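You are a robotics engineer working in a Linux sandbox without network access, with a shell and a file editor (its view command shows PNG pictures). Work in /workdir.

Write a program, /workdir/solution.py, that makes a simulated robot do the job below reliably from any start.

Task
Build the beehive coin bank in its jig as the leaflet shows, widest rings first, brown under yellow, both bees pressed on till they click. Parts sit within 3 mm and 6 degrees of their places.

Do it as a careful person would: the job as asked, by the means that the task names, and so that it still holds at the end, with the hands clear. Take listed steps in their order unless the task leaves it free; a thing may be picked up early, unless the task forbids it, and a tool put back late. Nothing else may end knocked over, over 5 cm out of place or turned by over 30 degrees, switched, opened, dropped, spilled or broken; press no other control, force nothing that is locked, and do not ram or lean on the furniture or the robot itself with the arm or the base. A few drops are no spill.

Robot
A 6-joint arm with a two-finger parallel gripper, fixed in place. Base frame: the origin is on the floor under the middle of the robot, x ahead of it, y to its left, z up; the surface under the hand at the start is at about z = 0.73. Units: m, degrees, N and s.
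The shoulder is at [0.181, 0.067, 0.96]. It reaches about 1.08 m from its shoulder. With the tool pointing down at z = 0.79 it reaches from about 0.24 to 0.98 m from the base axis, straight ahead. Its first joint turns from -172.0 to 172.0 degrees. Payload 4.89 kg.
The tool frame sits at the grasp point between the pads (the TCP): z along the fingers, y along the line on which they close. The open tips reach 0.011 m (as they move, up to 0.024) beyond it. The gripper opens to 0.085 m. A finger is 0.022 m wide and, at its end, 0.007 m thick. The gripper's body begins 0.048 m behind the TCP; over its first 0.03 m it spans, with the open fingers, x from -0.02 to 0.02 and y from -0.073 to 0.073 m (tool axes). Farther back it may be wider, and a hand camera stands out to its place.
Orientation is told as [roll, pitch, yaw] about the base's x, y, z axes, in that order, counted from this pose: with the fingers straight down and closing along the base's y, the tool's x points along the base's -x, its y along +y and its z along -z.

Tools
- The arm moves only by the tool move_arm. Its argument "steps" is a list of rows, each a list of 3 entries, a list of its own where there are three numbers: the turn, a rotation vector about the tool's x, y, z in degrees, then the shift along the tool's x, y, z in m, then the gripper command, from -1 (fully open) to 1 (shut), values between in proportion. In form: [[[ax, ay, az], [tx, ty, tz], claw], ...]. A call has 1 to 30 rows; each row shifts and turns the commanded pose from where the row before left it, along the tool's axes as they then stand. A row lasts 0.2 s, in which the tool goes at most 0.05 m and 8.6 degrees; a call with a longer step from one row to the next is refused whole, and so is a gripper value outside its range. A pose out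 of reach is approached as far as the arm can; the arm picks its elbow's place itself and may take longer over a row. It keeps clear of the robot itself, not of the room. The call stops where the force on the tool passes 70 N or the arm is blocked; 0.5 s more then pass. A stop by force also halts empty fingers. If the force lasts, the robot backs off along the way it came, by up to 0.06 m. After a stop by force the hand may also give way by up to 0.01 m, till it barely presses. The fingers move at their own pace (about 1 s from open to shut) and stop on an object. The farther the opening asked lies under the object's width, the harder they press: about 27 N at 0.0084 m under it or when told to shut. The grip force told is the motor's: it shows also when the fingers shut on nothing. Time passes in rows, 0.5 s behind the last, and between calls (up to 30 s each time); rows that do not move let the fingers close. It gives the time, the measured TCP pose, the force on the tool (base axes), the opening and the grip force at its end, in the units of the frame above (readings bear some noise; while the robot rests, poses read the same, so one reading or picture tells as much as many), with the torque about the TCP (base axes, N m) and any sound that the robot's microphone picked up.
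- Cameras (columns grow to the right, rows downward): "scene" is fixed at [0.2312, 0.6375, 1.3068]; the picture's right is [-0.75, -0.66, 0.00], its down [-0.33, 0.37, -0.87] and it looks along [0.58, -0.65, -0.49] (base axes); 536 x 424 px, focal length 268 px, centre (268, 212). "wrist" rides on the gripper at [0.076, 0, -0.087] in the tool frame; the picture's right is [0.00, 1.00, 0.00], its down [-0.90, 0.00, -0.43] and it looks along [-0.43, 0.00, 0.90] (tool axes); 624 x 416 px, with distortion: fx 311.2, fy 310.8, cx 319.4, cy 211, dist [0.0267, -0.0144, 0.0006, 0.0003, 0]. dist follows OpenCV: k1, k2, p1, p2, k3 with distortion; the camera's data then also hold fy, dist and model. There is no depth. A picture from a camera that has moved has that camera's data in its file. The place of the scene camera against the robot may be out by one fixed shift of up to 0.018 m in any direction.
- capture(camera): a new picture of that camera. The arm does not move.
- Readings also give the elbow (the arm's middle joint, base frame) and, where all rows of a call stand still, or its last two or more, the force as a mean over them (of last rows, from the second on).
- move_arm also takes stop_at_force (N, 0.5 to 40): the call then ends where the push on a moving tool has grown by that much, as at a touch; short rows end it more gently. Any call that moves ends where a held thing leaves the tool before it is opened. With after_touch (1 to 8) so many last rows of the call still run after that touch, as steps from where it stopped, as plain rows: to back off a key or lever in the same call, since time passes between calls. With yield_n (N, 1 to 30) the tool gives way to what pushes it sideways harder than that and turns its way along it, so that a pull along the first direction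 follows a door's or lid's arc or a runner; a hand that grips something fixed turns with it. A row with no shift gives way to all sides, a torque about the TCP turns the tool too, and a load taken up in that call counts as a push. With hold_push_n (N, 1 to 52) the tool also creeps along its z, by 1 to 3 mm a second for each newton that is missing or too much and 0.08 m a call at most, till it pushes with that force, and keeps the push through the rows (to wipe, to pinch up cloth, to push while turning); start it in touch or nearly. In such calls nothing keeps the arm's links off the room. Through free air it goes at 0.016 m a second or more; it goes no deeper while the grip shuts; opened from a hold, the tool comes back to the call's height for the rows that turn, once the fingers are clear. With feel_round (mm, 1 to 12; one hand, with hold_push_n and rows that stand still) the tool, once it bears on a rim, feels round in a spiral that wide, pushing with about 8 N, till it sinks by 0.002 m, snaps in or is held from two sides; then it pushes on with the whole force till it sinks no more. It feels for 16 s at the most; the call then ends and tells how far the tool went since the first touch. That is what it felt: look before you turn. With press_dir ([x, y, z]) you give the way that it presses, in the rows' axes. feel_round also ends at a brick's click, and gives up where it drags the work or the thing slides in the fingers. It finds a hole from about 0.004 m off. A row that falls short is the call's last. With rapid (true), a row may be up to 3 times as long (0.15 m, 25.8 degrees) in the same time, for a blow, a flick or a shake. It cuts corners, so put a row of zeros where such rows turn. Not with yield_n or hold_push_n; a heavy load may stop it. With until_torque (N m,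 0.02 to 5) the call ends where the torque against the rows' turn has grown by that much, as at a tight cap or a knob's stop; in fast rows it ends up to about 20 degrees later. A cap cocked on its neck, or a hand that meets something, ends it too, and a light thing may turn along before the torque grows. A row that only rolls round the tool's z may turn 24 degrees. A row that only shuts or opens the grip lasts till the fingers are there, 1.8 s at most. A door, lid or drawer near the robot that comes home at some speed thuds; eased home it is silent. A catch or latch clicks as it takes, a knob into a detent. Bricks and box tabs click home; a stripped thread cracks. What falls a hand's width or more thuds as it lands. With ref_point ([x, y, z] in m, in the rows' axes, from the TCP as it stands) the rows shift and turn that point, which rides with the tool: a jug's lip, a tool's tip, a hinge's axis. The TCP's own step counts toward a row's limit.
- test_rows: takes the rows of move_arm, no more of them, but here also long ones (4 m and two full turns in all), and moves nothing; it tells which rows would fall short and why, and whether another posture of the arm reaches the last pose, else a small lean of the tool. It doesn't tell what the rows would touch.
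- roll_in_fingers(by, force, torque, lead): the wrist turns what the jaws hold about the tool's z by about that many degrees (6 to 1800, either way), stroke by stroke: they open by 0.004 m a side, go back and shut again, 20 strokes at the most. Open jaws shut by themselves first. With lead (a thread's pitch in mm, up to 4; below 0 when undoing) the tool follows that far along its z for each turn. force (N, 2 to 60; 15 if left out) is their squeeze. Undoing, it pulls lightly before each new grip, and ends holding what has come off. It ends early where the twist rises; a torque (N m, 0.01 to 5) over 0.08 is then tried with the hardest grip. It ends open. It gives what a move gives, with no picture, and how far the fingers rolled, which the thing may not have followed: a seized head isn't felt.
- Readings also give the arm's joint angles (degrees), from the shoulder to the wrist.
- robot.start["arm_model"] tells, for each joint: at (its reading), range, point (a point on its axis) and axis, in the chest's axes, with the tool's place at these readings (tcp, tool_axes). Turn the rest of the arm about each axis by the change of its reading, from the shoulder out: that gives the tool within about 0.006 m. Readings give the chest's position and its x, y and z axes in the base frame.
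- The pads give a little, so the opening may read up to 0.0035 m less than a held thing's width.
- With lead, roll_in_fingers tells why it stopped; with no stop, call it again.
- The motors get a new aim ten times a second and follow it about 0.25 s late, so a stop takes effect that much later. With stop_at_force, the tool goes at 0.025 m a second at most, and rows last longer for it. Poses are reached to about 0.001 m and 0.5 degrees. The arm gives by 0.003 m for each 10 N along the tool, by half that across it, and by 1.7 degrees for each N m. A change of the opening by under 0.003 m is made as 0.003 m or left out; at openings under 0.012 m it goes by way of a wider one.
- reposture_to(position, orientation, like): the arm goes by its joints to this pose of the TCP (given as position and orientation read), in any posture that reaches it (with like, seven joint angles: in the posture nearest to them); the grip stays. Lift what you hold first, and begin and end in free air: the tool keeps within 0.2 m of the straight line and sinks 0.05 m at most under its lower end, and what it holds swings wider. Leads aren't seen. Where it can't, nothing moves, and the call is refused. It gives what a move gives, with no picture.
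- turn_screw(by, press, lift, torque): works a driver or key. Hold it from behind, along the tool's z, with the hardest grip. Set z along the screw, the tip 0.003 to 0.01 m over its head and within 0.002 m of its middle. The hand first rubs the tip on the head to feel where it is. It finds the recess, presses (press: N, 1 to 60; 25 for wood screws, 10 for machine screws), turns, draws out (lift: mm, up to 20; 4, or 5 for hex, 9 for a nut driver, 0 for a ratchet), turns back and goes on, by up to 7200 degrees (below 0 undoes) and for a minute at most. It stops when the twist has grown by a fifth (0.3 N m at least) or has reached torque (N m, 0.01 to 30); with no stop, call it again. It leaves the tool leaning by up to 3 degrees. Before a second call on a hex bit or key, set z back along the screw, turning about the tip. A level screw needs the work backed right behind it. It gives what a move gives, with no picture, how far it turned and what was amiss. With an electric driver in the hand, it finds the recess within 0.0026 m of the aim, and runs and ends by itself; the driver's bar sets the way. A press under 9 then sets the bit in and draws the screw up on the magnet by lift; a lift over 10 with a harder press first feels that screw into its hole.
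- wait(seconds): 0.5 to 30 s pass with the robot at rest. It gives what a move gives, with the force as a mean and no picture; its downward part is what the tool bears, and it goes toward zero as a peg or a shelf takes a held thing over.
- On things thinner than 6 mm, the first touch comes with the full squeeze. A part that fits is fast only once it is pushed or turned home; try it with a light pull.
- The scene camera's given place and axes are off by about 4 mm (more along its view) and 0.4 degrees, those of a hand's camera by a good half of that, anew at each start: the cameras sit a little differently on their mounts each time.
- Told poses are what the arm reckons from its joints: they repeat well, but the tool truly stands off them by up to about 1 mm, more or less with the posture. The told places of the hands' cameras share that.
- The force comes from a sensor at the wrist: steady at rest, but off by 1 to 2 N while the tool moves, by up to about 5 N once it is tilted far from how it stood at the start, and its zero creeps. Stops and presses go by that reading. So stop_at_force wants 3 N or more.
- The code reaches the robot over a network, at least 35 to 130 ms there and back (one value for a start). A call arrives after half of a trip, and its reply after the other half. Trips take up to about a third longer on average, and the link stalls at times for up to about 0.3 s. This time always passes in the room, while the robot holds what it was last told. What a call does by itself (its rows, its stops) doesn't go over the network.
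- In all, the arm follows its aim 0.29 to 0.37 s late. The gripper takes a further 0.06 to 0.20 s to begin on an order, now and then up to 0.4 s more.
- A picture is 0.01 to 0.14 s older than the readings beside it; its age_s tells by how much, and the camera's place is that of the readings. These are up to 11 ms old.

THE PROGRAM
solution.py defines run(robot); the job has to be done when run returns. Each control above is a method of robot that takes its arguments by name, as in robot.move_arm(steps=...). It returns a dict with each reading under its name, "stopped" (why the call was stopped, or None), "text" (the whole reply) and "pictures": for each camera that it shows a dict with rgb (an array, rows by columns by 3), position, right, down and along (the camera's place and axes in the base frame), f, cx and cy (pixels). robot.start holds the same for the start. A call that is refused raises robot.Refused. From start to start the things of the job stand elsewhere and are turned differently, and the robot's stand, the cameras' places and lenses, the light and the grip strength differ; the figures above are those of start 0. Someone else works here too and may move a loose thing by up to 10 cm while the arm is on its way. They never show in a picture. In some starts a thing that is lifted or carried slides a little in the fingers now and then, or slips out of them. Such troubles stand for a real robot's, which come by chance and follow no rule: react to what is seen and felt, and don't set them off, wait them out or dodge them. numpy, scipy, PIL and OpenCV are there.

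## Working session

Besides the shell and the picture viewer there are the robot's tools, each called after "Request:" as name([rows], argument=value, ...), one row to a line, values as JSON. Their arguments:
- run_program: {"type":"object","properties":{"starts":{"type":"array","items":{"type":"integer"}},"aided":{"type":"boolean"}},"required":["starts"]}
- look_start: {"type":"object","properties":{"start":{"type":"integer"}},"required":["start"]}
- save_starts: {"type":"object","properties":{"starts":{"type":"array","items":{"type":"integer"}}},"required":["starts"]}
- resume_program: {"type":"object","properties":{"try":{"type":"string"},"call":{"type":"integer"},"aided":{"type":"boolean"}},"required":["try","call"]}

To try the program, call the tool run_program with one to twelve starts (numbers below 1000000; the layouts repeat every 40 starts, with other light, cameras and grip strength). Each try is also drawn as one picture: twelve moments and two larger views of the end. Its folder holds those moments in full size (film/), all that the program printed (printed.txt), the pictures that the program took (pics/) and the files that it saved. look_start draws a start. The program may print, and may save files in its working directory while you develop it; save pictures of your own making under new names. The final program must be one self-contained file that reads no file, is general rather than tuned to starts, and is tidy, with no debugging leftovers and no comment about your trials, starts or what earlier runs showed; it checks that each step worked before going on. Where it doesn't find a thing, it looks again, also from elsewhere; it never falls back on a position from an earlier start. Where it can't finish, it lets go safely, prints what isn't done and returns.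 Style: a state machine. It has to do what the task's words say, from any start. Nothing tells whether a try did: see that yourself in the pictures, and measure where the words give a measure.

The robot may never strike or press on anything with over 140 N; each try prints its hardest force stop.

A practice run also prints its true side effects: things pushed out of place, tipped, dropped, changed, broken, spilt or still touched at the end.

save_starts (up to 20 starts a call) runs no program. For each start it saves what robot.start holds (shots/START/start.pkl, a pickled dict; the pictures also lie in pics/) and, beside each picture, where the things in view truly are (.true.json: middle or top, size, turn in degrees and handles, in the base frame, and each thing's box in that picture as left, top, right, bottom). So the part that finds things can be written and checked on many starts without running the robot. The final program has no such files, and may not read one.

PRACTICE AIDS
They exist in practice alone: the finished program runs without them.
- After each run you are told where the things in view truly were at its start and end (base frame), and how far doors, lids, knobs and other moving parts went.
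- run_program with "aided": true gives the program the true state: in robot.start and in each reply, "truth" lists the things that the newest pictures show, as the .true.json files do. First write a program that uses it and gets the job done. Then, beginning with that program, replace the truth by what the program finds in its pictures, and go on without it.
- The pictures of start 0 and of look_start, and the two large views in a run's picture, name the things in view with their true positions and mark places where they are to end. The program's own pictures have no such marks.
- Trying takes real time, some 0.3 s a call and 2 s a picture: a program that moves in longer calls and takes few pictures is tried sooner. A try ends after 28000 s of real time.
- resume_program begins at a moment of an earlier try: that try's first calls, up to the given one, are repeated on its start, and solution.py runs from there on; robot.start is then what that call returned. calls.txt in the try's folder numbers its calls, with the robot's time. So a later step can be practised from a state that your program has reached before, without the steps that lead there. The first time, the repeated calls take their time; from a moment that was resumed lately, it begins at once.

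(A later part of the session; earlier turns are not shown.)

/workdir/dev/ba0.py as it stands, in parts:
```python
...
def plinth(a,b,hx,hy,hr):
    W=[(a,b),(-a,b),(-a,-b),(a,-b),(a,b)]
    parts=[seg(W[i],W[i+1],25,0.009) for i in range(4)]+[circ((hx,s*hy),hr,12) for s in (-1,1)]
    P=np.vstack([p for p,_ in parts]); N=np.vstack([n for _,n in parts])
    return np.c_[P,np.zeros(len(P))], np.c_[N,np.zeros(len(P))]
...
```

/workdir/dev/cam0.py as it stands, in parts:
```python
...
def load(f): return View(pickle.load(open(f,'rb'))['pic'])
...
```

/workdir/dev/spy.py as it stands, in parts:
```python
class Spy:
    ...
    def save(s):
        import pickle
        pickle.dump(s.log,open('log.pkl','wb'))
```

```bash
mkdir -p /workdir/src; cd /workdir; cat > src/10_head.py <<'EOF'
"""Builds the beehive coin bank on its plinth, in the order of the leaflet.

The wrist camera is first calibrated on the plinth. A state machine then takes each part through
find, grasp, carry, fit and verify, and goes back to find whenever a check fails.
Poses are 4 x 4 matrices in the base frame; lengths are in metres and angles in degrees.
"""
from dataclasses import dataclass, field

import cv2
import numpy as np
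from scipy.ndimage import gaussian_filter1d, uniform_filter1d
from scipy.optimize import least_squares
from scipy.spatial.transform import Rotation

# The kit. A part's frame has its z along the dowels and its y from one dowel to the other.
TABLE_Z = 0.73
BOARD_HALF, BOARD_HEIGHT = (0.16, 0.35), 0.020
PLINTH_HALF, PLINTH_HEIGHT = (0.055, 0.085), 0.018
DOWEL_Y, DOWEL_RADIUS, DOWEL_HEIGHT = 0.022, 0.004, 0.121
HOLE_RADIUS = 0.00435
CARD = 0.012
RING_RADII, RING_WALL, WINDOW_HALF_WIDTH = (0.058, 0.052, 0.046, 0.040), 0.0132, 0.01335
ROOF_RADIUS, SLOT_HALF = 0.034, (0.0158, 0.0019)
BEE_RADIUS, BEE_HEIGHT, BEE_WIDTH, BEE_SOCKET = 0.010, 0.026, 0.018, 0.011
FLOWER_RADIUS, FLOWER_LENGTH, FLOWER_WIDTH = 0.016, 0.052, 0.027
FLOWER_HOLE, FLOWER_HOLE_DEPTH = (-0.036, 0.068), 0.012
STAND_HALF, STAND_HEIGHT = 0.012, 0.012
LEAFLET_FOOT, LEAFLET_LEAN, LEAFLET_HALF_WIDTH, LEAFLET_HEIGHT = 0.168, 25, 0.24, 0.27

UP = np.array([0.0, 0.0, 1.0])
TOOL_DOWN = np.diag([-1.0, 1.0, -1.0, 1.0])


# ---------------------------------------------------------------- poses

def pose(shift=(0, 0, 0), turn=(0, 0, 0)):
    """A pose from a shift and a rotation vector."""
    matrix = np.eye(4)
    matrix[:3, :3] = Rotation.from_rotvec(turn, degrees=True).as_matrix()
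    matrix[:3, 3] = shift
    return matrix


def spin(angle):
    return pose(turn=(0, 0, angle))


def placed(matrix, position):
    result = matrix.copy()
    result[:3, 3] = position
    return result


def shifted(matrix, shift):
    return placed(matrix, matrix[:3, 3] + shift)


def raised(matrix, rise):
    return shifted(matrix, rise * UP)


def at_height(matrix, z):
    return raised(matrix, z - matrix[2, 3])


def inverse(matrix):
    return np.linalg.inv(matrix)


def transform(matrix, points):
    return np.asarray(points) @ matrix[:3, :3].T + matrix[:3, 3]


def nudged(matrix, step):
    """The pose shifted by step[:3] and turned about its own origin by step[3:], in base axes."""
    return placed(pose(turn=step[3:]) @ matrix, matrix[:3, 3] + step[:3])


def turn_between(a, b):
    return Rotation.from_matrix(a[:3, :3].T @ b[:3, :3]).as_rotvec(degrees=True)


def angle_between(a, b):
    return float(np.linalg.norm(turn_between(a, b)))


def distance(a, b):
    return float(np.linalg.norm(a[:3, 3] - b[:3, 3]))


def tilt(matrix):
    return float(np.degrees(np.arccos(np.clip(matrix[2, 2], -1, 1))))


def heading(matrix):
    return float(np.degrees(np.arctan2(-matrix[0, 1], matrix[1, 1])))


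def wrap(angle, period=360):
    return (angle + period / 2) % period - period / 2


def unit(vectors):
    return vectors / (np.linalg.norm(vectors, axis=-1, keepdims=True) + 1e-12)


def tool_pose(position, yaw):
    """The tool pointing straight down."""
    return pose(position, (0, 0, yaw)) @ TOOL_DOWN


# ---------------------------------------------------------------- the shape of the hand

def tip_reach(opening):
    """How far the finger tips stand beyond the TCP."""
    return float(np.sqrt(0.05715 ** 2 - (opening / 2 - 0.0049) ** 2)) - 0.0329


def finger_boxes(opening):
    """Boxes (low corner, high corner) in the tool frame that cover both fingers and their links."""
    tip, gap = tip_reach(opening), opening / 2
    one = [((-0.011, gap, tip - 0.039), (0.011, gap + 0.008, tip)),
           ((-0.008, gap, tip - 0.039), (0.008, gap + 0.014, tip - 0.014)),
           ((-0.014, gap, tip - 0.052), (0.014, gap + 0.027, tip - 0.034)),
           ((-0.019, gap - 0.002, tip - 0.075), (0.019, min(gap + 0.043, 0.073), tip - 0.048))]
    other = [((lo[0], -hi[1], lo[2]), (hi[0], -lo[1], hi[2])) for lo, hi in one]
    return np.array(one + other)


BODY_BOXES = np.array([((-0.020, -0.073, -0.090), (0.020, 0.073, -0.048)),
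                       ((-0.036, -0.040, -0.150), (0.036, 0.040, -0.072)),
                       ((0.030, -0.024, -0.125), (0.098, 0.024, -0.074)),
                       ((-0.058, -0.022, -0.135), (-0.030, 0.022, -0.085)),
                       ((-0.045, -0.045, -0.300), (0.045, 0.045, -0.150))])


def box_corners(box):
    return np.array([(x, y, z) for x in box[:, 0] for y in box[:, 1] for z in box[:, 2]])

EOF
cat > src/20_view.py <<'EOF'

# ---------------------------------------------------------------- pictures

# Colours in the plane of log(R/G) and log(B/G): hue range, saturation range, least brightness.
COLOURS = {"green": ((-141, -106), (0.58, 9), 30),
           "yellow": ((-102, -68), (0.48, 9), 88),
           "amber": ((-100, -62), (0.50, 9), 45),
           "brown": ((-70, -8), (0.20, 0.80), 42),
           "orange": ((-68, -28), (0.58, 9), 90),
           "pink": ((-22, 62), (0.17, 9), 62),
           "blue": ((98, 164), (0.32, 9), 48)}


def ramp(value, middle, width):
    return np.clip((value - middle) / width + 0.5, 0, 1)


def sample(image, pixels):
    """Bilinear values of an image at an array of pixel positions."""
    flat = np.nan_to_num(pixels).reshape(-1, 2).astype(np.float32)
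    padded = np.resize(flat, (-(-len(flat) // 512), 512, 2))
    values = cv2.remap(image, padded, None, cv2.INTER_LINEAR)
    return values.reshape(-1, *image.shape[2:])[:len(flat)].reshape(pixels.shape[:-1] + image.shape[2:])


def camera_pose(picture):
    axes = np.array([picture["right"], picture["down"], picture["along"]], float).T
    return pose(picture["position"], Rotation.from_matrix(axes).as_rotvec(degrees=True))


class View:
    """A picture with its camera. A wrist picture also knows the tool's pose and what the hand hides."""

    def __init__(self, picture, correction=None, tool=None, opening=None):
        self.image = np.asarray(picture["rgb"], np.float32)
        self.told = camera_pose(picture)
        self.camera = self.told if correction is None else self.told @ correction
        self.focal = np.array([picture["f"], picture.get("fy", picture["f"])], float)
        self.centre = np.array([picture["cx"], picture["cy"]], float)
        self.lens = np.array(picture.get("dist", np.zeros(5)), float)
        self.tool = tool
        self.maps = {}
        self.clear = np.zeros(self.image.shape[:2], np.float32)
        self.clear[3:-3, 3:-3] = 1
        if tool is not None:
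            for box in finger_boxes(opening):
                self.hide(transform(tool, box_corners(box)))

    @property
    def eye(self):
        return self.camera[:3, 3]

    def hide(self, points):
        """Leaves out of all fits what lies behind the hull of these points."""
        if ((points - self.eye) @ self.camera[:3, 2]).min() > 0.005:
            hull = cv2.convexHull(np.round(self.project(points)).astype(np.int32))
            cv2.fillConvexPoly(self.clear, hull, 0)
            cv2.polylines(self.clear, [hull], True, 0, 3)

    def project(self, points):
        local = (points - self.eye) @ self.camera[:3, :3]
        depth = np.maximum(local[..., 2], 1e-3)
        x, y = np.clip(local[..., 0] / depth, -1.6, 1.6), np.clip(local[..., 1] / depth, -1.3, 1.3)
        k1, k2, p1, p2, k3 = self.lens
        r2 = x * x + y * y
        gain = 1 + r2 * (k1 + r2 * (k2 + r2 * k3))
        bent = np.stack([x * gain + 2 * p1 * x * y + p2 * (r2 + 2 * x * x),
                         y * gain + p1 * (r2 + 2 * y * y) + 2 * p2 * x * y], -1)
        return bent * self.focal + self.centre

    def on_plane(self, pixels, z):
        """Where the rays through these pixels meet the height z; rays that miss it are left out."""
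        matrix = np.array([[self.focal[0], 0, self.centre[0]], [0, self.focal[1], self.centre[1]], [0, 0, 1]])
        flat = cv2.undistortPoints(np.asarray(pixels, float).reshape(-1, 1, 2), matrix, self.lens)[:, 0]
        rays = np.c_[flat, np.ones(len(flat))] @ self.camera[:3, :3].T
        rays = rays[rays[:, 2] < -0.15]
        return self.eye + rays * ((z - self.eye[2]) / rays[:, 2:])

    def pixels_per_metre(self, point):
        return self.focal[0] / max(np.linalg.norm(point - self.eye), 0.02)

    def colour(self, name, blur=0):
        """How much each pixel is of the named colour, from 0 to 1."""
        if (name, blur) not in self.maps:
            self.maps[name, blur] = (cv2.GaussianBlur(self.colour(name), (0, 0), blur) if blur
                                     else self.classify(name).astype(np.float32))
        return self.maps[name, blur]

    def classify(self, name):
        smooth = cv2.GaussianBlur(self.image, (0, 0), 0.7)
        logs = np.log(smooth + 3)
        a, b = logs[..., 0] - logs[..., 1], logs[..., 2] - logs[..., 1]
        brightness, saturation = smooth.max(2), np.hypot(a, b)
        if name == "black":
            return ramp(-brightness, -62, 25) * ramp(a, -0.2, 0.16)
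        if name == "pale":
            return ramp(smooth.min(2), 62, 30) * ramp(a, -0.14, 0.12) * ramp(b, -0.45, 0.2)
        hues, saturations, least = COLOURS[name]
        hue = np.degrees(np.arctan2(b, a))
        return (ramp(hue, hues[0], 8) * ramp(-hue, -hues[1], 8) * ramp(saturation, saturations[0], 0.12)
                * ramp(-saturation, -saturations[1], 0.12) * ramp(brightness, least, 0.45 * least))

EOF
cat > dev/lib.py <<'EOF'
import glob,pickle,json,sys,time
import numpy as np
np.set_printoptions(precision=2,suppress=True,linewidth=170)
from PIL import Image
for f in sorted(glob.glob('/workdir/src/*.py')): exec(compile(open(f).read(),f,'exec'))
_st=pickle.load(open('/workdir/shots/0/start.pkl','rb'))
def _tool(r): return placed(np.block([[Rotation.from_euler('xyz',r['orientation'],degrees=True).as_matrix(),np.zeros((3,1))],[np.zeros((1,3)),np.ones((1,1))]])@TOOL_DOWN,r['position'])
NOM=inverse(_tool(_st))@camera_pose(_st['pictures']['wrist'])
M14=pose([-0.00064,-0.00284,0.00158],[0.09,-0.03,0.08])
def loadv(f,corr=None):
    d=pickle.load(open(f,'rb')); p=d['pic']
    v=View(p,corr,camera_pose(p)@inverse(NOM),d['width']); v.truth=d.get('truth'); return v
def loadpic(png,corr=None,width=0.028):
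    p=json.load(open(png[:-4]+'.json')); p['rgb']=np.array(Image.open(png).convert('RGB'))
    if 'wrist' in png: return View(p,corr,camera_pose(p)@inverse(NOM),width)
    return View(p)
def sheet(ims,cols,out='/tmp/a.png',sc=1):
    h=max(i.shape[0] for i in ims); w=max(i.shape[1] for i in ims); rows=-(-len(ims)//cols)
    W=np.zeros((rows*h,cols*w,3),np.uint8)
    for k,i in enumerate(ims): W[k//cols*h:k//cols*h+i.shape[0],k%cols*w:k%cols*w+i.shape[1]]=np.clip(i,0,255)
    Image.fromarray(W).resize((int(cols*w*sc),int(rows*h*sc)),Image.LANCZOS).save(out)
PAL={'green':(0,200,0),'yellow':(255,255,0),'amber':(120,120,0),'brown':(170,90,60),'orange':(255,120,0),'pink':(255,120,220),'blue':(40,80,255),'black':(70,0,110),'pale':(150,150,150)}
def classes(v):
    out=np.zeros_like(v.image)
    for n in ['pale','black','amber','green','brown','yellow','orange','pink','blue']:
        m=v.colour(n)[...,None]; out=out*(1-m)+m*np.array(PAL[n])
    return out
def outline_mask(v,im):
    im=im.copy(); e=cv2.morphologyEx(v.clear,cv2.MORPH_GRADIENT,np.ones((2,2)))>0; im[e]=(255,0,0); return im
EOF
python3 - <<'EOF'
exec(open('/workdir/dev/lib.py').read())
print(NOM[:3,3]*1000)
fs=['007_start14/hover3','007_start14/hover8','007_start14/beeh0','007_start14/flh1','005_start14/v16','007_start14/bee0']
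vs=[loadv(f'/workdir/runs/{f}.pkl',M14) for f in fs]
sheet([outline_mask(v,v.image) for v in vs[:3]]+[classes(v) for v in vs[:3]]+[outline_mask(v,classes(v)) for v in vs[3:]],3)
EOF
```

```text
[ 76.15   0.48 -86.43]
```

View /tmp/a.png

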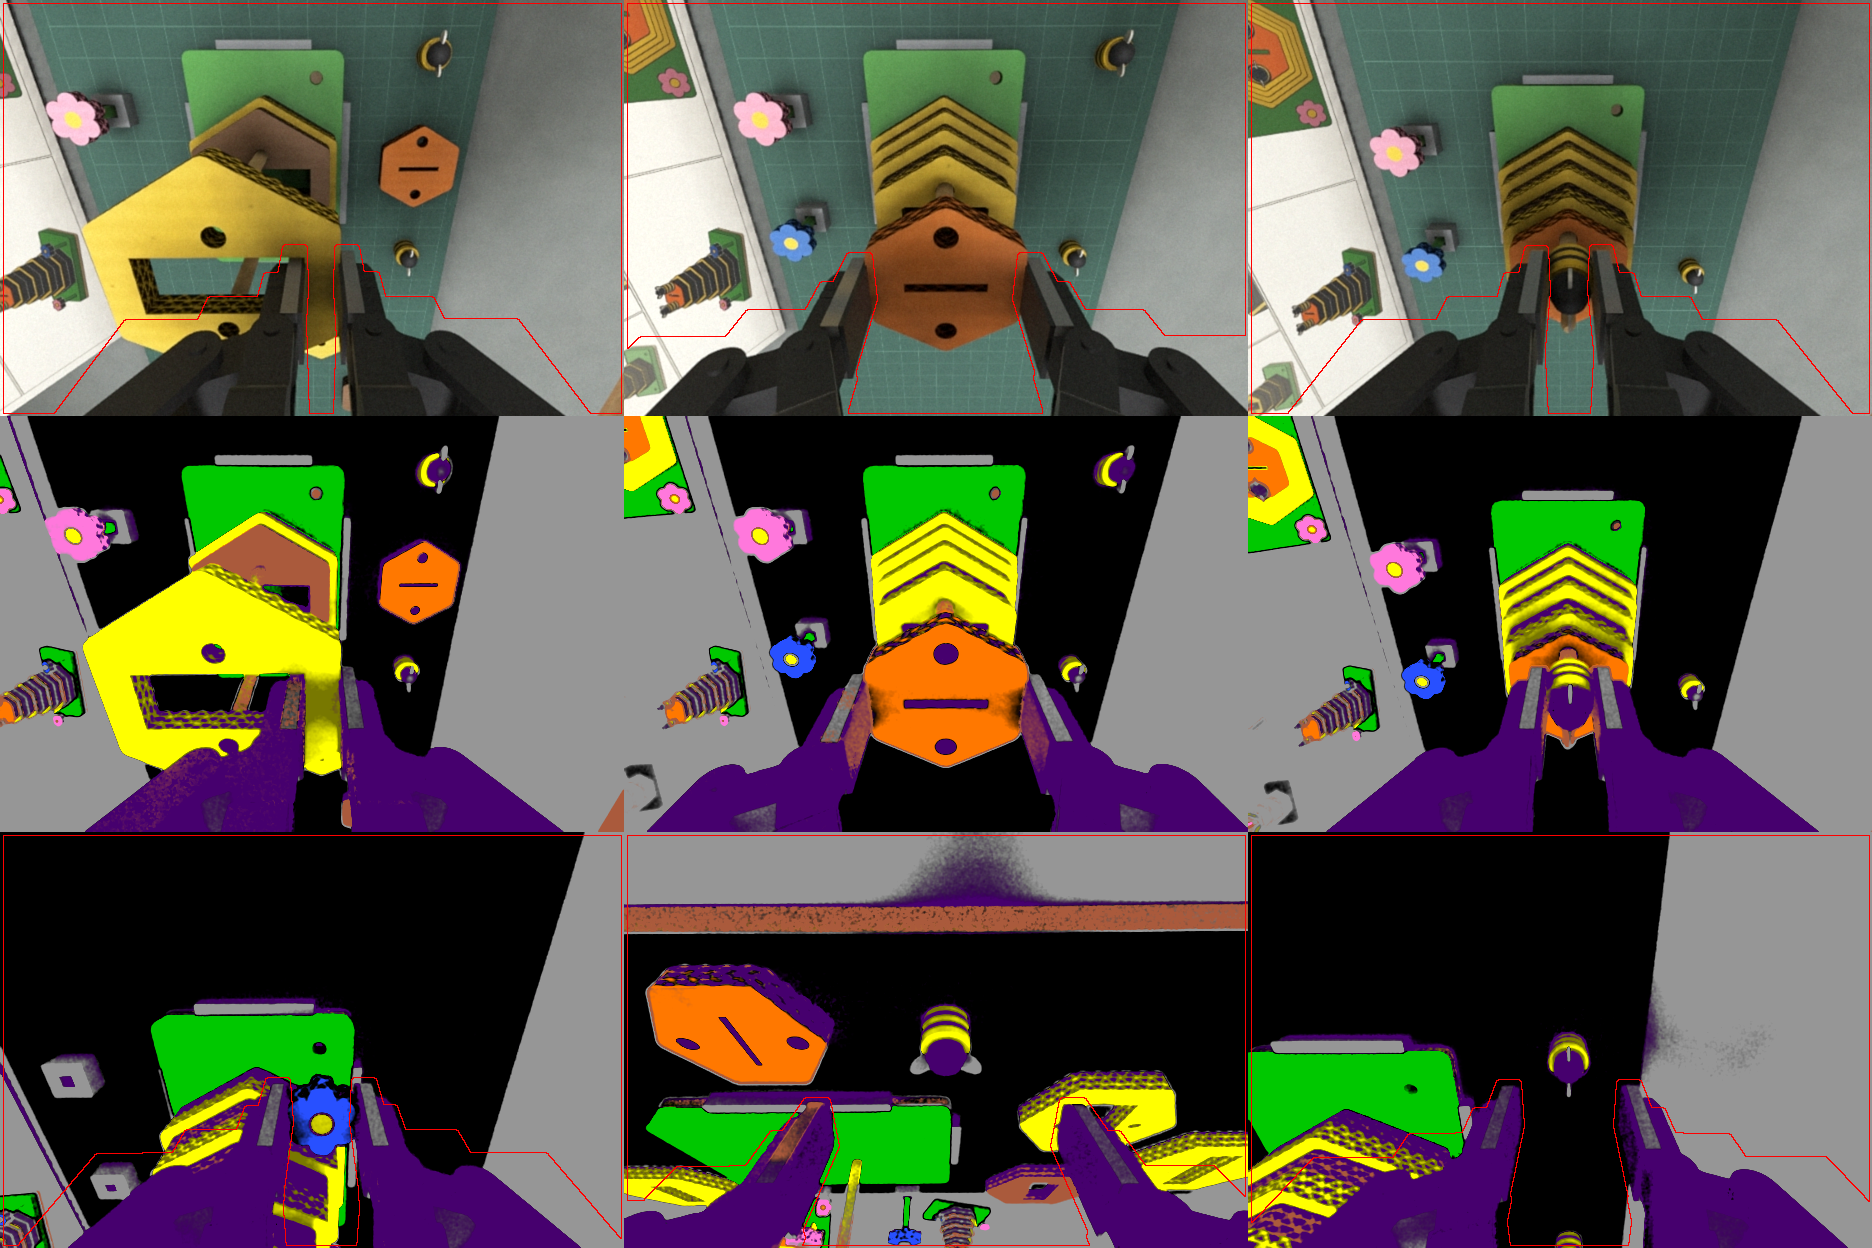

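```bash
cd /workdir && ls && ls src dev runs && cat src/10_head.py && cat src/20_view.py
```

```text
dev
pics
runs
shots
solution.py
src
start0
dev:
ba0.py
base.py
cam0.py
e1.py
e2.py
e3.py
e4.py
e5.py
events.py
lib.py
mont.py
show.py
spy.py

runs:
002_start1
004_start14
005_start14
006_start14
007_start14
008_start0
008_start11
008_start13
008_start2
008_start4
008_start7

src:
10_head.py
20_view.py
"""Builds the beehive coin bank on its plinth, in the order of the leaflet.

The wrist camera is first calibrated on the plinth. A state machine then takes each part through
find, grasp, carry, fit and verify, and goes back to find whenever a check fails.
Poses are 4 x 4 matrices in the base frame; lengths are in metres and angles in degrees.
"""
from dataclasses import dataclass, field

import cv2
import numpy as np
from scipy.ndimage import gaussian_filter1d, uniform_filter1d
from scipy.optimize import least_squares
from scipy.spatial.transform import Rotation

# The kit. A part's frame has its z along the dowels and its y from one dowel to the other.
TABLE_Z = 0.73
BOARD_HALF, BOARD_HEIGHT = (0.16, 0.35), 0.020
PLINTH_HALF, PLINTH_HEIGHT = (0.055, 0.085), 0.018
DOWEL_Y, DOWEL_RADIUS, DOWEL_HEIGHT = 0.022, 0.004, 0.121
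HOLE_RADIUS = 0.00435
CARD = 0.012
RING_RADII, RING_WALL, WINDOW_HALF_WIDTH = (0.058, 0.052, 0.046, 0.040), 0.0132, 0.01335
ROOF_RADIUS, SLOT_HALF = 0.034, (0.0158, 0.0019)
BEE_RADIUS, BEE_HEIGHT, BEE_WIDTH, BEE_SOCKET = 0.010, 0.026, 0.018, 0.011
FLOWER_RADIUS, FLOWER_LENGTH, FLOWER_WIDTH = 0.016, 0.052, 0.027
FLOWER_HOLE, FLOWER_HOLE_DEPTH = (-0.036, 0.068), 0.012
STAND_HALF, STAND_HEIGHT = 0.012, 0.012
LEAFLET_FOOT, LEAFLET_LEAN, LEAFLET_HALF_WIDTH, LEAFLET_HEIGHT = 0.168, 25, 0.24, 0.27

UP = np.array([0.0, 0.0, 1.0])
TOOL_DOWN = np.diag([-1.0, 1.0, -1.0, 1.0])


# ---------------------------------------------------------------- poses

def pose(shift=(0, 0, 0), turn=(0, 0, 0)):
    """A pose from a shift and a rotation vector."""
    matrix = np.eye(4)
    matrix[:3, :3] = Rotation.from_rotvec(turn, degrees=True).as_matrix()
    matrix[:3, 3] = shift
    return matrix


def spin(angle):
    return pose(turn=(0, 0, angle))


def placed(matrix, position):
    result = matrix.copy()
    result[:3, 3] = position
    return result


def shifted(matrix, shift):
    return placed(matrix, matrix[:3, 3] + shift)


def raised(matrix, rise):
    return shifted(matrix, rise * UP)


def at_height(matrix, z):
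    return raised(matrix, z - matrix[2, 3])


def inverse(matrix):
    return np.linalg.inv(matrix)


def transform(matrix, points):
    return np.asarray(points) @ matrix[:3, :3].T + matrix[:3, 3]


def nudged(matrix, step):
    """The pose shifted by step[:3] and turned about its own origin by step[3:], in base axes."""
    return placed(pose(turn=step[3:]) @ matrix, matrix[:3, 3] + step[:3])


def turn_between(a, b):
    return Rotation.from_matrix(a[:3, :3].T @ b[:3, :3]).as_rotvec(degrees=True)


def angle_between(a, b):
    return float(np.linalg.norm(turn_between(a, b)))


def distance(a, b):
    return float(np.linalg.norm(a[:3, 3] - b[:3, 3]))


def tilt(matrix):
    return float(np.degrees(np.arccos(np.clip(matrix[2, 2], -1, 1))))


def heading(matrix):
    return float(np.degrees(np.arctan2(-matrix[0, 1], matrix[1, 1])))


def wrap(angle, period=360):
    return (angle + period / 2) % period - period / 2


def unit(vectors):
    return vectors / (np.linalg.norm(vectors, axis=-1, keepdims=True) + 1e-12)


def tool_pose(position, yaw):
    """The tool pointing straight down."""
    return pose(position, (0, 0, yaw)) @ TOOL_DOWN


# ---------------------------------------------------------------- the shape of the hand

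def tip_reach(opening):
    """How far the finger tips stand beyond the TCP."""
    return float(np.sqrt(0.05715 ** 2 - (opening / 2 - 0.0049) ** 2)) - 0.0329


def finger_boxes(opening):
    """Boxes (low corner, high corner) in the tool frame that cover both fingers and their links."""
    tip, gap = tip_reach(opening), opening / 2
    one = [((-0.011, gap, tip - 0.039), (0.011, gap + 0.008, tip)),
           ((-0.008, gap, tip - 0.039), (0.008, gap + 0.014, tip - 0.014)),
           ((-0.014, gap, tip - 0.052), (0.014, gap + 0.027, tip - 0.034)),
           ((-0.019, gap - 0.002, tip - 0.075), (0.019, min(gap + 0.043, 0.073), tip - 0.048))]
    other = [((lo[0], -hi[1], lo[2]), (hi[0], -lo[1], hi[2])) for lo, hi in one]
    return np.array(one + other)


BODY_BOXES = np.array([((-0.020, -0.073, -0.090), (0.020, 0.073, -0.048)),
                       ((-0.036, -0.040, -0.150), (0.036, 0.040, -0.072)),
                       ((0.030, -0.024, -0.125), (0.098, 0.024, -0.074)),
                       ((-0.058, -0.022, -0.135), (-0.030, 0.022, -0.085)),
                       ((-0.045, -0.045, -0.300), (0.045, 0.045, -0.150))])


def box_corners(box):
    return np.array([(x, y, z) for x in box[:, 0] for y in box[:, 1] for z in box[:, 2]])


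# ---------------------------------------------------------------- pictures

# Colours in the plane of log(R/G) and log(B/G): hue range, saturation range, least brightness.
COLOURS = {"green": ((-141, -106), (0.58, 9), 30),
           "yellow": ((-102, -68), (0.48, 9), 88),
           "amber": ((-100, -62), (0.50, 9), 45),
           "brown": ((-70, -8), (0.20, 0.80), 42),
           "orange": ((-68, -28), (0.58, 9), 90),
           "pink": ((-22, 62), (0.17, 9), 62),
           "blue": ((98, 164), (0.32, 9), 48)}


def ramp(value, middle, width):
    return np.clip((value - middle) / width + 0.5, 0, 1)


def sample(image, pixels):
    """Bilinear values of an image at an array of pixel positions."""
    flat = np.nan_to_num(pixels).reshape(-1, 2).astype(np.float32)
    padded = np.resize(flat, (-(-len(flat) // 512), 512, 2))
    values = cv2.remap(image, padded, None, cv2.INTER_LINEAR)
    return values.reshape(-1, *image.shape[2:])[:len(flat)].reshape(pixels.shape[:-1] + image.shape[2:])


def camera_pose(picture):
    axes = np.array([picture["right"], picture["down"], picture["along"]], float).T
    return pose(picture["position"], Rotation.from_matrix(axes).as_rotvec(degrees=True))


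class View:
    """A picture with its camera. A wrist picture also knows the tool's pose and what the hand hides."""

    def __init__(self, picture, correction=None, tool=None, opening=None):
        self.image = np.asarray(picture["rgb"], np.float32)
        self.told = camera_pose(picture)
        self.camera = self.told if correction is None else self.told @ correction
        self.focal = np.array([picture["f"], picture.get("fy", picture["f"])], float)
        self.centre = np.array([picture["cx"], picture["cy"]], float)
        self.lens = np.array(picture.get("dist", np.zeros(5)), float)
        self.tool = tool
        self.maps = {}
        self.clear = np.zeros(self.image.shape[:2], np.float32)
        self.clear[3:-3, 3:-3] = 1
        if tool is not None:
            for box in finger_boxes(opening):
                self.hide(transform(tool, box_corners(box)))

    @property
    def eye(self):
        return self.camera[:3, 3]

    def hide(self, points):
        """Leaves out of all fits what lies behind the hull of these points."""
        if ((points - self.eye) @ self.camera[:3, 2]).min() > 0.005:
            hull = cv2.convexHull(np.round(self.project(points)).astype(np.int32))
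            cv2.fillConvexPoly(self.clear, hull, 0)
            cv2.polylines(self.clear, [hull], True, 0, 3)

    def project(self, points):
        local = (points - self.eye) @ self.camera[:3, :3]
        depth = np.maximum(local[..., 2], 1e-3)
        x, y = np.clip(local[..., 0] / depth, -1.6, 1.6), np.clip(local[..., 1] / depth, -1.3, 1.3)
        k1, k2, p1, p2, k3 = self.lens
        r2 = x * x + y * y
        gain = 1 + r2 * (k1 + r2 * (k2 + r2 * k3))
        bent = np.stack([x * gain + 2 * p1 * x * y + p2 * (r2 + 2 * x * x),
                         y * gain + p1 * (r2 + 2 * y * y) + 2 * p2 * x * y], -1)
        return bent * self.focal + self.centre

    def on_plane(self, pixels, z):
        """Where the rays through these pixels meet the height z; rays that miss it are left out."""
        matrix = np.array([[self.focal[0], 0, self.centre[0]], [0, self.focal[1], self.centre[1]], [0, 0, 1]])
        flat = cv2.undistortPoints(np.asarray(pixels, float).reshape(-1, 1, 2), matrix, self.lens)[:, 0]
        rays = np.c_[flat, np.ones(len(flat))] @ self.camera[:3, :3].T
        rays = rays[rays[:, 2] < -0.15]
        return self.eye + rays * ((z - self.eye[2]) / rays[:, 2:])

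    def pixels_per_metre(self, point):
        return self.focal[0] / max(np.linalg.norm(point - self.eye), 0.02)

    def colour(self, name, blur=0):
        """How much each pixel is of the named colour, from 0 to 1."""
        if (name, blur) not in self.maps:
            self.maps[name, blur] = (cv2.GaussianBlur(self.colour(name), (0, 0), blur) if blur
                                     else self.classify(name).astype(np.float32))
        return self.maps[name, blur]

    def classify(self, name):
        smooth = cv2.GaussianBlur(self.image, (0, 0), 0.7)
        logs = np.log(smooth + 3)
        a, b = logs[..., 0] - logs[..., 1], logs[..., 2] - logs[..., 1]
        brightness, saturation = smooth.max(2), np.hypot(a, b)
        if name == "black":
            return ramp(-brightness, -62, 25) * ramp(a, -0.2, 0.16)
        if name == "pale":
            return ramp(smooth.min(2), 62, 30) * ramp(a, -0.14, 0.12) * ramp(b, -0.45, 0.2)
        hues, saturations, least = COLOURS[name]
        hue = np.degrees(np.arctan2(b, a))
        return (ramp(hue, hues[0], 8) * ramp(-hue, -hues[1], 8) * ramp(saturation, saturations[0], 0.12)
                * ramp(-saturation, -saturations[1], 0.12) * ramp(brightness, least, 0.45 * least))
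```

```bash
cd /workdir && cat dev/lib.py && cat dev/base.py && cat dev/spy.py && cat dev/e4.py
```

```text
import glob,pickle,json,sys,time
import numpy as np
np.set_printoptions(precision=2,suppress=True,linewidth=170)
from PIL import Image
for f in sorted(glob.glob('/workdir/src/*.py')): exec(compile(open(f).read(),f,'exec'))
_st=pickle.load(open('/workdir/shots/0/start.pkl','rb'))
def _tool(r): return placed(np.block([[Rotation.from_euler('xyz',r['orientation'],degrees=True).as_matrix(),np.zeros((3,1))],[np.zeros((1,3)),np.ones((1,1))]])@TOOL_DOWN,r['position'])
NOM=inverse(_tool(_st))@camera_pose(_st['pictures']['wrist'])
M14=pose([-0.00064,-0.00284,0.00158],[0.09,-0.03,0.08])
def loadv(f,corr=None):
    d=pickle.load(open(f,'rb')); p=d['pic']
    v=View(p,corr,camera_pose(p)@inverse(NOM),d['width']); v.truth=d.get('truth'); return v
def loadpic(png,corr=None,width=0.028):
    p=json.load(open(png[:-4]+'.json')); p['rgb']=np.array(Image.open(png).convert('RGB'))
    if 'wrist' in png: return View(p,corr,camera_pose(p)@inverse(NOM),width)
    return View(p)
def sheet(ims,cols,out='/tmp/a.png',sc=1):
    h=max(i.shape[0] for i in ims); w=max(i.shape[1] for i in ims); rows=-(-len(ims)//cols)
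    W=np.zeros((rows*h,cols*w,3),np.uint8)
    for k,i in enumerate(ims): W[k//cols*h:k//cols*h+i.shape[0],k%cols*w:k%cols*w+i.shape[1]]=np.clip(i,0,255)
    Image.fromarray(W).resize((int(cols*w*sc),int(rows*h*sc)),Image.LANCZOS).save(out)
PAL={'green':(0,200,0),'yellow':(255,255,0),'amber':(120,120,0),'brown':(170,90,60),'orange':(255,120,0),'pink':(255,120,220),'blue':(40,80,255),'black':(70,0,110),'pale':(150,150,150)}
def classes(v):
    out=np.zeros_like(v.image)
    for n in ['pale','black','amber','green','brown','yellow','orange','pink','blue']:
        m=v.colour(n)[...,None]; out=out*(1-m)+m*np.array(PAL[n])
    return out
def outline_mask(v,im):
    im=im.copy(); e=cv2.morphologyEx(v.clear,cv2.MORPH_GRADIENT,np.ones((2,2)))>0; im[e]=(255,0,0); return im
import numpy as np, cv2, pickle, json
from scipy.spatial.transform import Rotation as Rot
R0 = np.diag([-1.0, 1.0, -1.0])
np.set_printoptions(precision=2,suppress=True,linewidth=160)
def rot_of(rpy): return Rot.from_euler('xyz', rpy, degrees=True).as_matrix() @ R0
class Arm:
    def __init__(s, robot):
        s.r = robot; s.last = robot.start; s.claw = -1.0; s.cp=s.p; s.cR=s.R
    @property
    def p(s): return np.array(s.last['position'], float)
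    @property
    def R(s): return rot_of(s.last['orientation'])
    def err(s): return np.r_[(s.p-s.cp)*1000, np.degrees(Rot.from_matrix(s.R@s.cR.T).as_rotvec())]
    def go(s, p, rpy=None, step=0.045, still=0, **kw):
        R = s.cR if rpy is None else rot_of(rpy); p=np.array(p,float); p0=s.cp
        rv = Rot.from_matrix(s.cR.T @ R).as_rotvec()
        n = int(max(1, np.ceil(np.linalg.norm(p - p0) / step), np.ceil(np.degrees(np.linalg.norm(rv)) / 8)))
        rows = []; Rc = s.cR
        for i in range(n):
            rows.append([np.degrees(rv / n).tolist(), (Rc.T @ ((p - p0) / n)).tolist(), s.claw])
            Rc = Rc @ Rot.from_rotvec(rv / n).as_matrix()
        rows+=[[[0,0,0],[0,0,0],s.claw]]*still
        s.cp=p; s.cR=R
        while rows:
            s.last = s.r.move_arm(steps=rows[:30], **kw); rows = rows[30:]
            if s.last['stopped']:
                u=(p-p0)/np.linalg.norm(p-p0); s.cp=p0+u*((s.p-p0)@u); break
        return s.last
    def grip(s, w, n=1):
        s.claw = 1-w/0.0425
        s.last = s.r.move_arm(steps=[[[0,0,0],[0,0,0],s.claw]]*n)
        return s.last
    def snap(s, name, cam='wrist'):
        r = s.r.capture(camera=cam)
        pic = r['pictures'][cam]
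        pickle.dump({'pic': pic, 'position': s.last['position'], 'orientation': s.last['orientation'], 'width': s.last['gripper_width'], 'truth': r.get('truth')}, open(f'{name}.pkl', 'wb'))
        return r
    def say(s,tag=''):
        r=s.last; extra=[l for l in r['text'].split('\n') if l.split(':')[0] not in ('clock','position','orientation','wrist_force','torque','gripper_width','finger_force','joint angles','elbow','chest position','chest axes') and not l.startswith('joints allow')]
        print(tag,r['position'],s.err(),'F',r['wrist_force'],r['torque'],'w',r['gripper_width'],r['finger_force'],'t',r['clock'],[e[:110] for e in extra])
class Spy:
    def __init__(s, robot):
        s._r=robot; s.start=robot.start; s.Refused=robot.Refused; s.log=[]; s.tag=''
    def __getattr__(s, name):
        f=getattr(s._r,name)
        def call(**kw):
            r=f(**kw)
            s.log.append((name,s.tag,kw,{k:v for k,v in r.items() if k!='pictures'}))
            return r
        return call
    def save(s):
        import pickle
        pickle.dump(s.log,open('log.pkl','wb'))
def run(robot):
    a = Arm(robot)
    T={t['name']:t for t in robot.start['truth']}
    c = np.array(T['widest brown ring']['centre'])-[0.045,-0.283,0.756]
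    def find(name,tag,near):
        r=a.snap(tag)
        L=[t for t in r['truth'] if t['name']==name]
        t=min(L,key=lambda t:np.linalg.norm(np.array(t['centre'][:2])-near[:2]))
        return np.array(t['centre'][:2]+[0]), t['yaw']+90
    names=['widest brown ring','widest yellow ring','wide brown ring','wide yellow ring','narrow brown ring','narrow yellow ring','narrowest brown ring','narrowest yellow ring','slotted hive roof']
    a.go(c+[-0.04,0,0.94],[0,0,90])
    for k,nm in enumerate(names):
        ap=(0.058-0.006*(k//2))*np.cos(np.pi/6); off=ap-0.0066 if k<8 else 0
        a.grip(0.028 if k<8 else 0.075)
        p=np.array(T[nm]['centre'][:2]+[0])
        a.go(p+[-off,0,0.94],[0,0,90]); a.go(p+[-off,0,0.82])
        p,yaw=find(nm,f'over{k}',p)
        g=p-off*np.array([np.cos(np.radians(yaw)),np.sin(np.radians(yaw)),0])
        a.go(g+[0,0,0.795],[0,0,90+yaw])
        a.go(g+[0,0,0.775 if k<8 else 0.7725],step=0.005,stop_at_force=5)
        a.grip(0.0105 if k<8 else 0.056); a.say(f'{k} grip')
        a.go(g+[0,0,0.93])
        h=c+[-off,0,0]
        a.go(h+[0,0,0.92],[0,0,90],still=1); a.say('hover'); a.snap(f'hover{k}')
        zf=0.768+0.012*k+(0.0255 if k<8 else 0.023)
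        for z in [0.905,0.87,0.84,0.82,zf]:
            if z<zf: continue
            a.go(h+[0,0,z],step=0.004,stop_at_force=6,still=0); a.say(round(z,3))
            if a.last['stopped']: break
        a.snap(f'end{k}')
        a.grip(0.020 if k<8 else 0.07); a.say('open')
        a.go(a.cp*[1,1,0]+[0,0,0.94],step=0.02)
    for k,sy in enumerate((-1,1)):
        a.grip(0.04)
        p=c+[-0.118,sy*0.082,0]
        a.go(p+[0,0,0.95],[0,0,90]); a.go(p+[0,0,0.82])
        p,yaw=find('bee cap',f'bee{k}',p)
        a.go(p+[0,0,0.80]); a.go(p+[0,0,0.778],step=0.005,stop_at_force=5)
        a.grip(0.0); a.say('bee grip')
        a.go(p+[0,0,0.95]); h=c+[0,sy*0.022,0]
        a.go(h+[0,0,0.95]); a.go(h+[0,0,0.922],still=1); a.say('hover'); a.snap(f'beeh{k}')
        for z in np.arange(0.916,0.893,-0.002):
            a.go(h+[0,0,z],step=0.002,still=1); a.say(round(z,3))
            if a.last['wrist_force'][2]>40 or a.last['stopped']: break
        a.snap(f'beee{k}')
        a.grip(0.035); a.say('open'); a.go(h+[0,0,0.95])
    for k,(sy,nm) in enumerate(((1,'pink card flower'),(-1,'blue card flower'))):
        a.grip(0.05); yaw=-90*sy
        p=c+[0.115,-sy*0.045,0]
        a.go(p+[0,0,0.95],[0,0,0]);a.go(p+[0,0,0.95],[0,0,yaw]); a.go(p+[0,0,0.85])
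        p,_=find(nm,f'fl{k}',p)
        a.go(p+[0,0,0.83]); a.go(p+[0,0,0.811],step=0.005,stop_at_force=5)
        a.grip(0.026); a.say('flower grip')
        a.go(p+[0,0,0.84],step=0.005); a.say('lift')
        a.go(p+[0,0,0.99]); h=c+[-0.036,sy*0.068,0]
        a.go(h+[0,0,0.99]); a.go(h+[0,0,0.84],step=0.01,stop_at_force=8,still=1); a.say('hover'); a.snap(f'flh{k}')
        for z in np.arange(0.830,0.812,-0.003):
            a.go(h+[0,0,z],step=0.003,still=1); a.say(round(z,3))
            if a.last['wrist_force'][2]>10 or a.last['stopped']: break
        a.snap(f'fle{k}'); a.snap(f'fles{k}','scene')
        a.grip(0.042); a.say('open'); a.go(h+[0,0,0.96])
    a.go(c+[-0.08,0,0.96],[0,0,0]); a.snap('fin')
```

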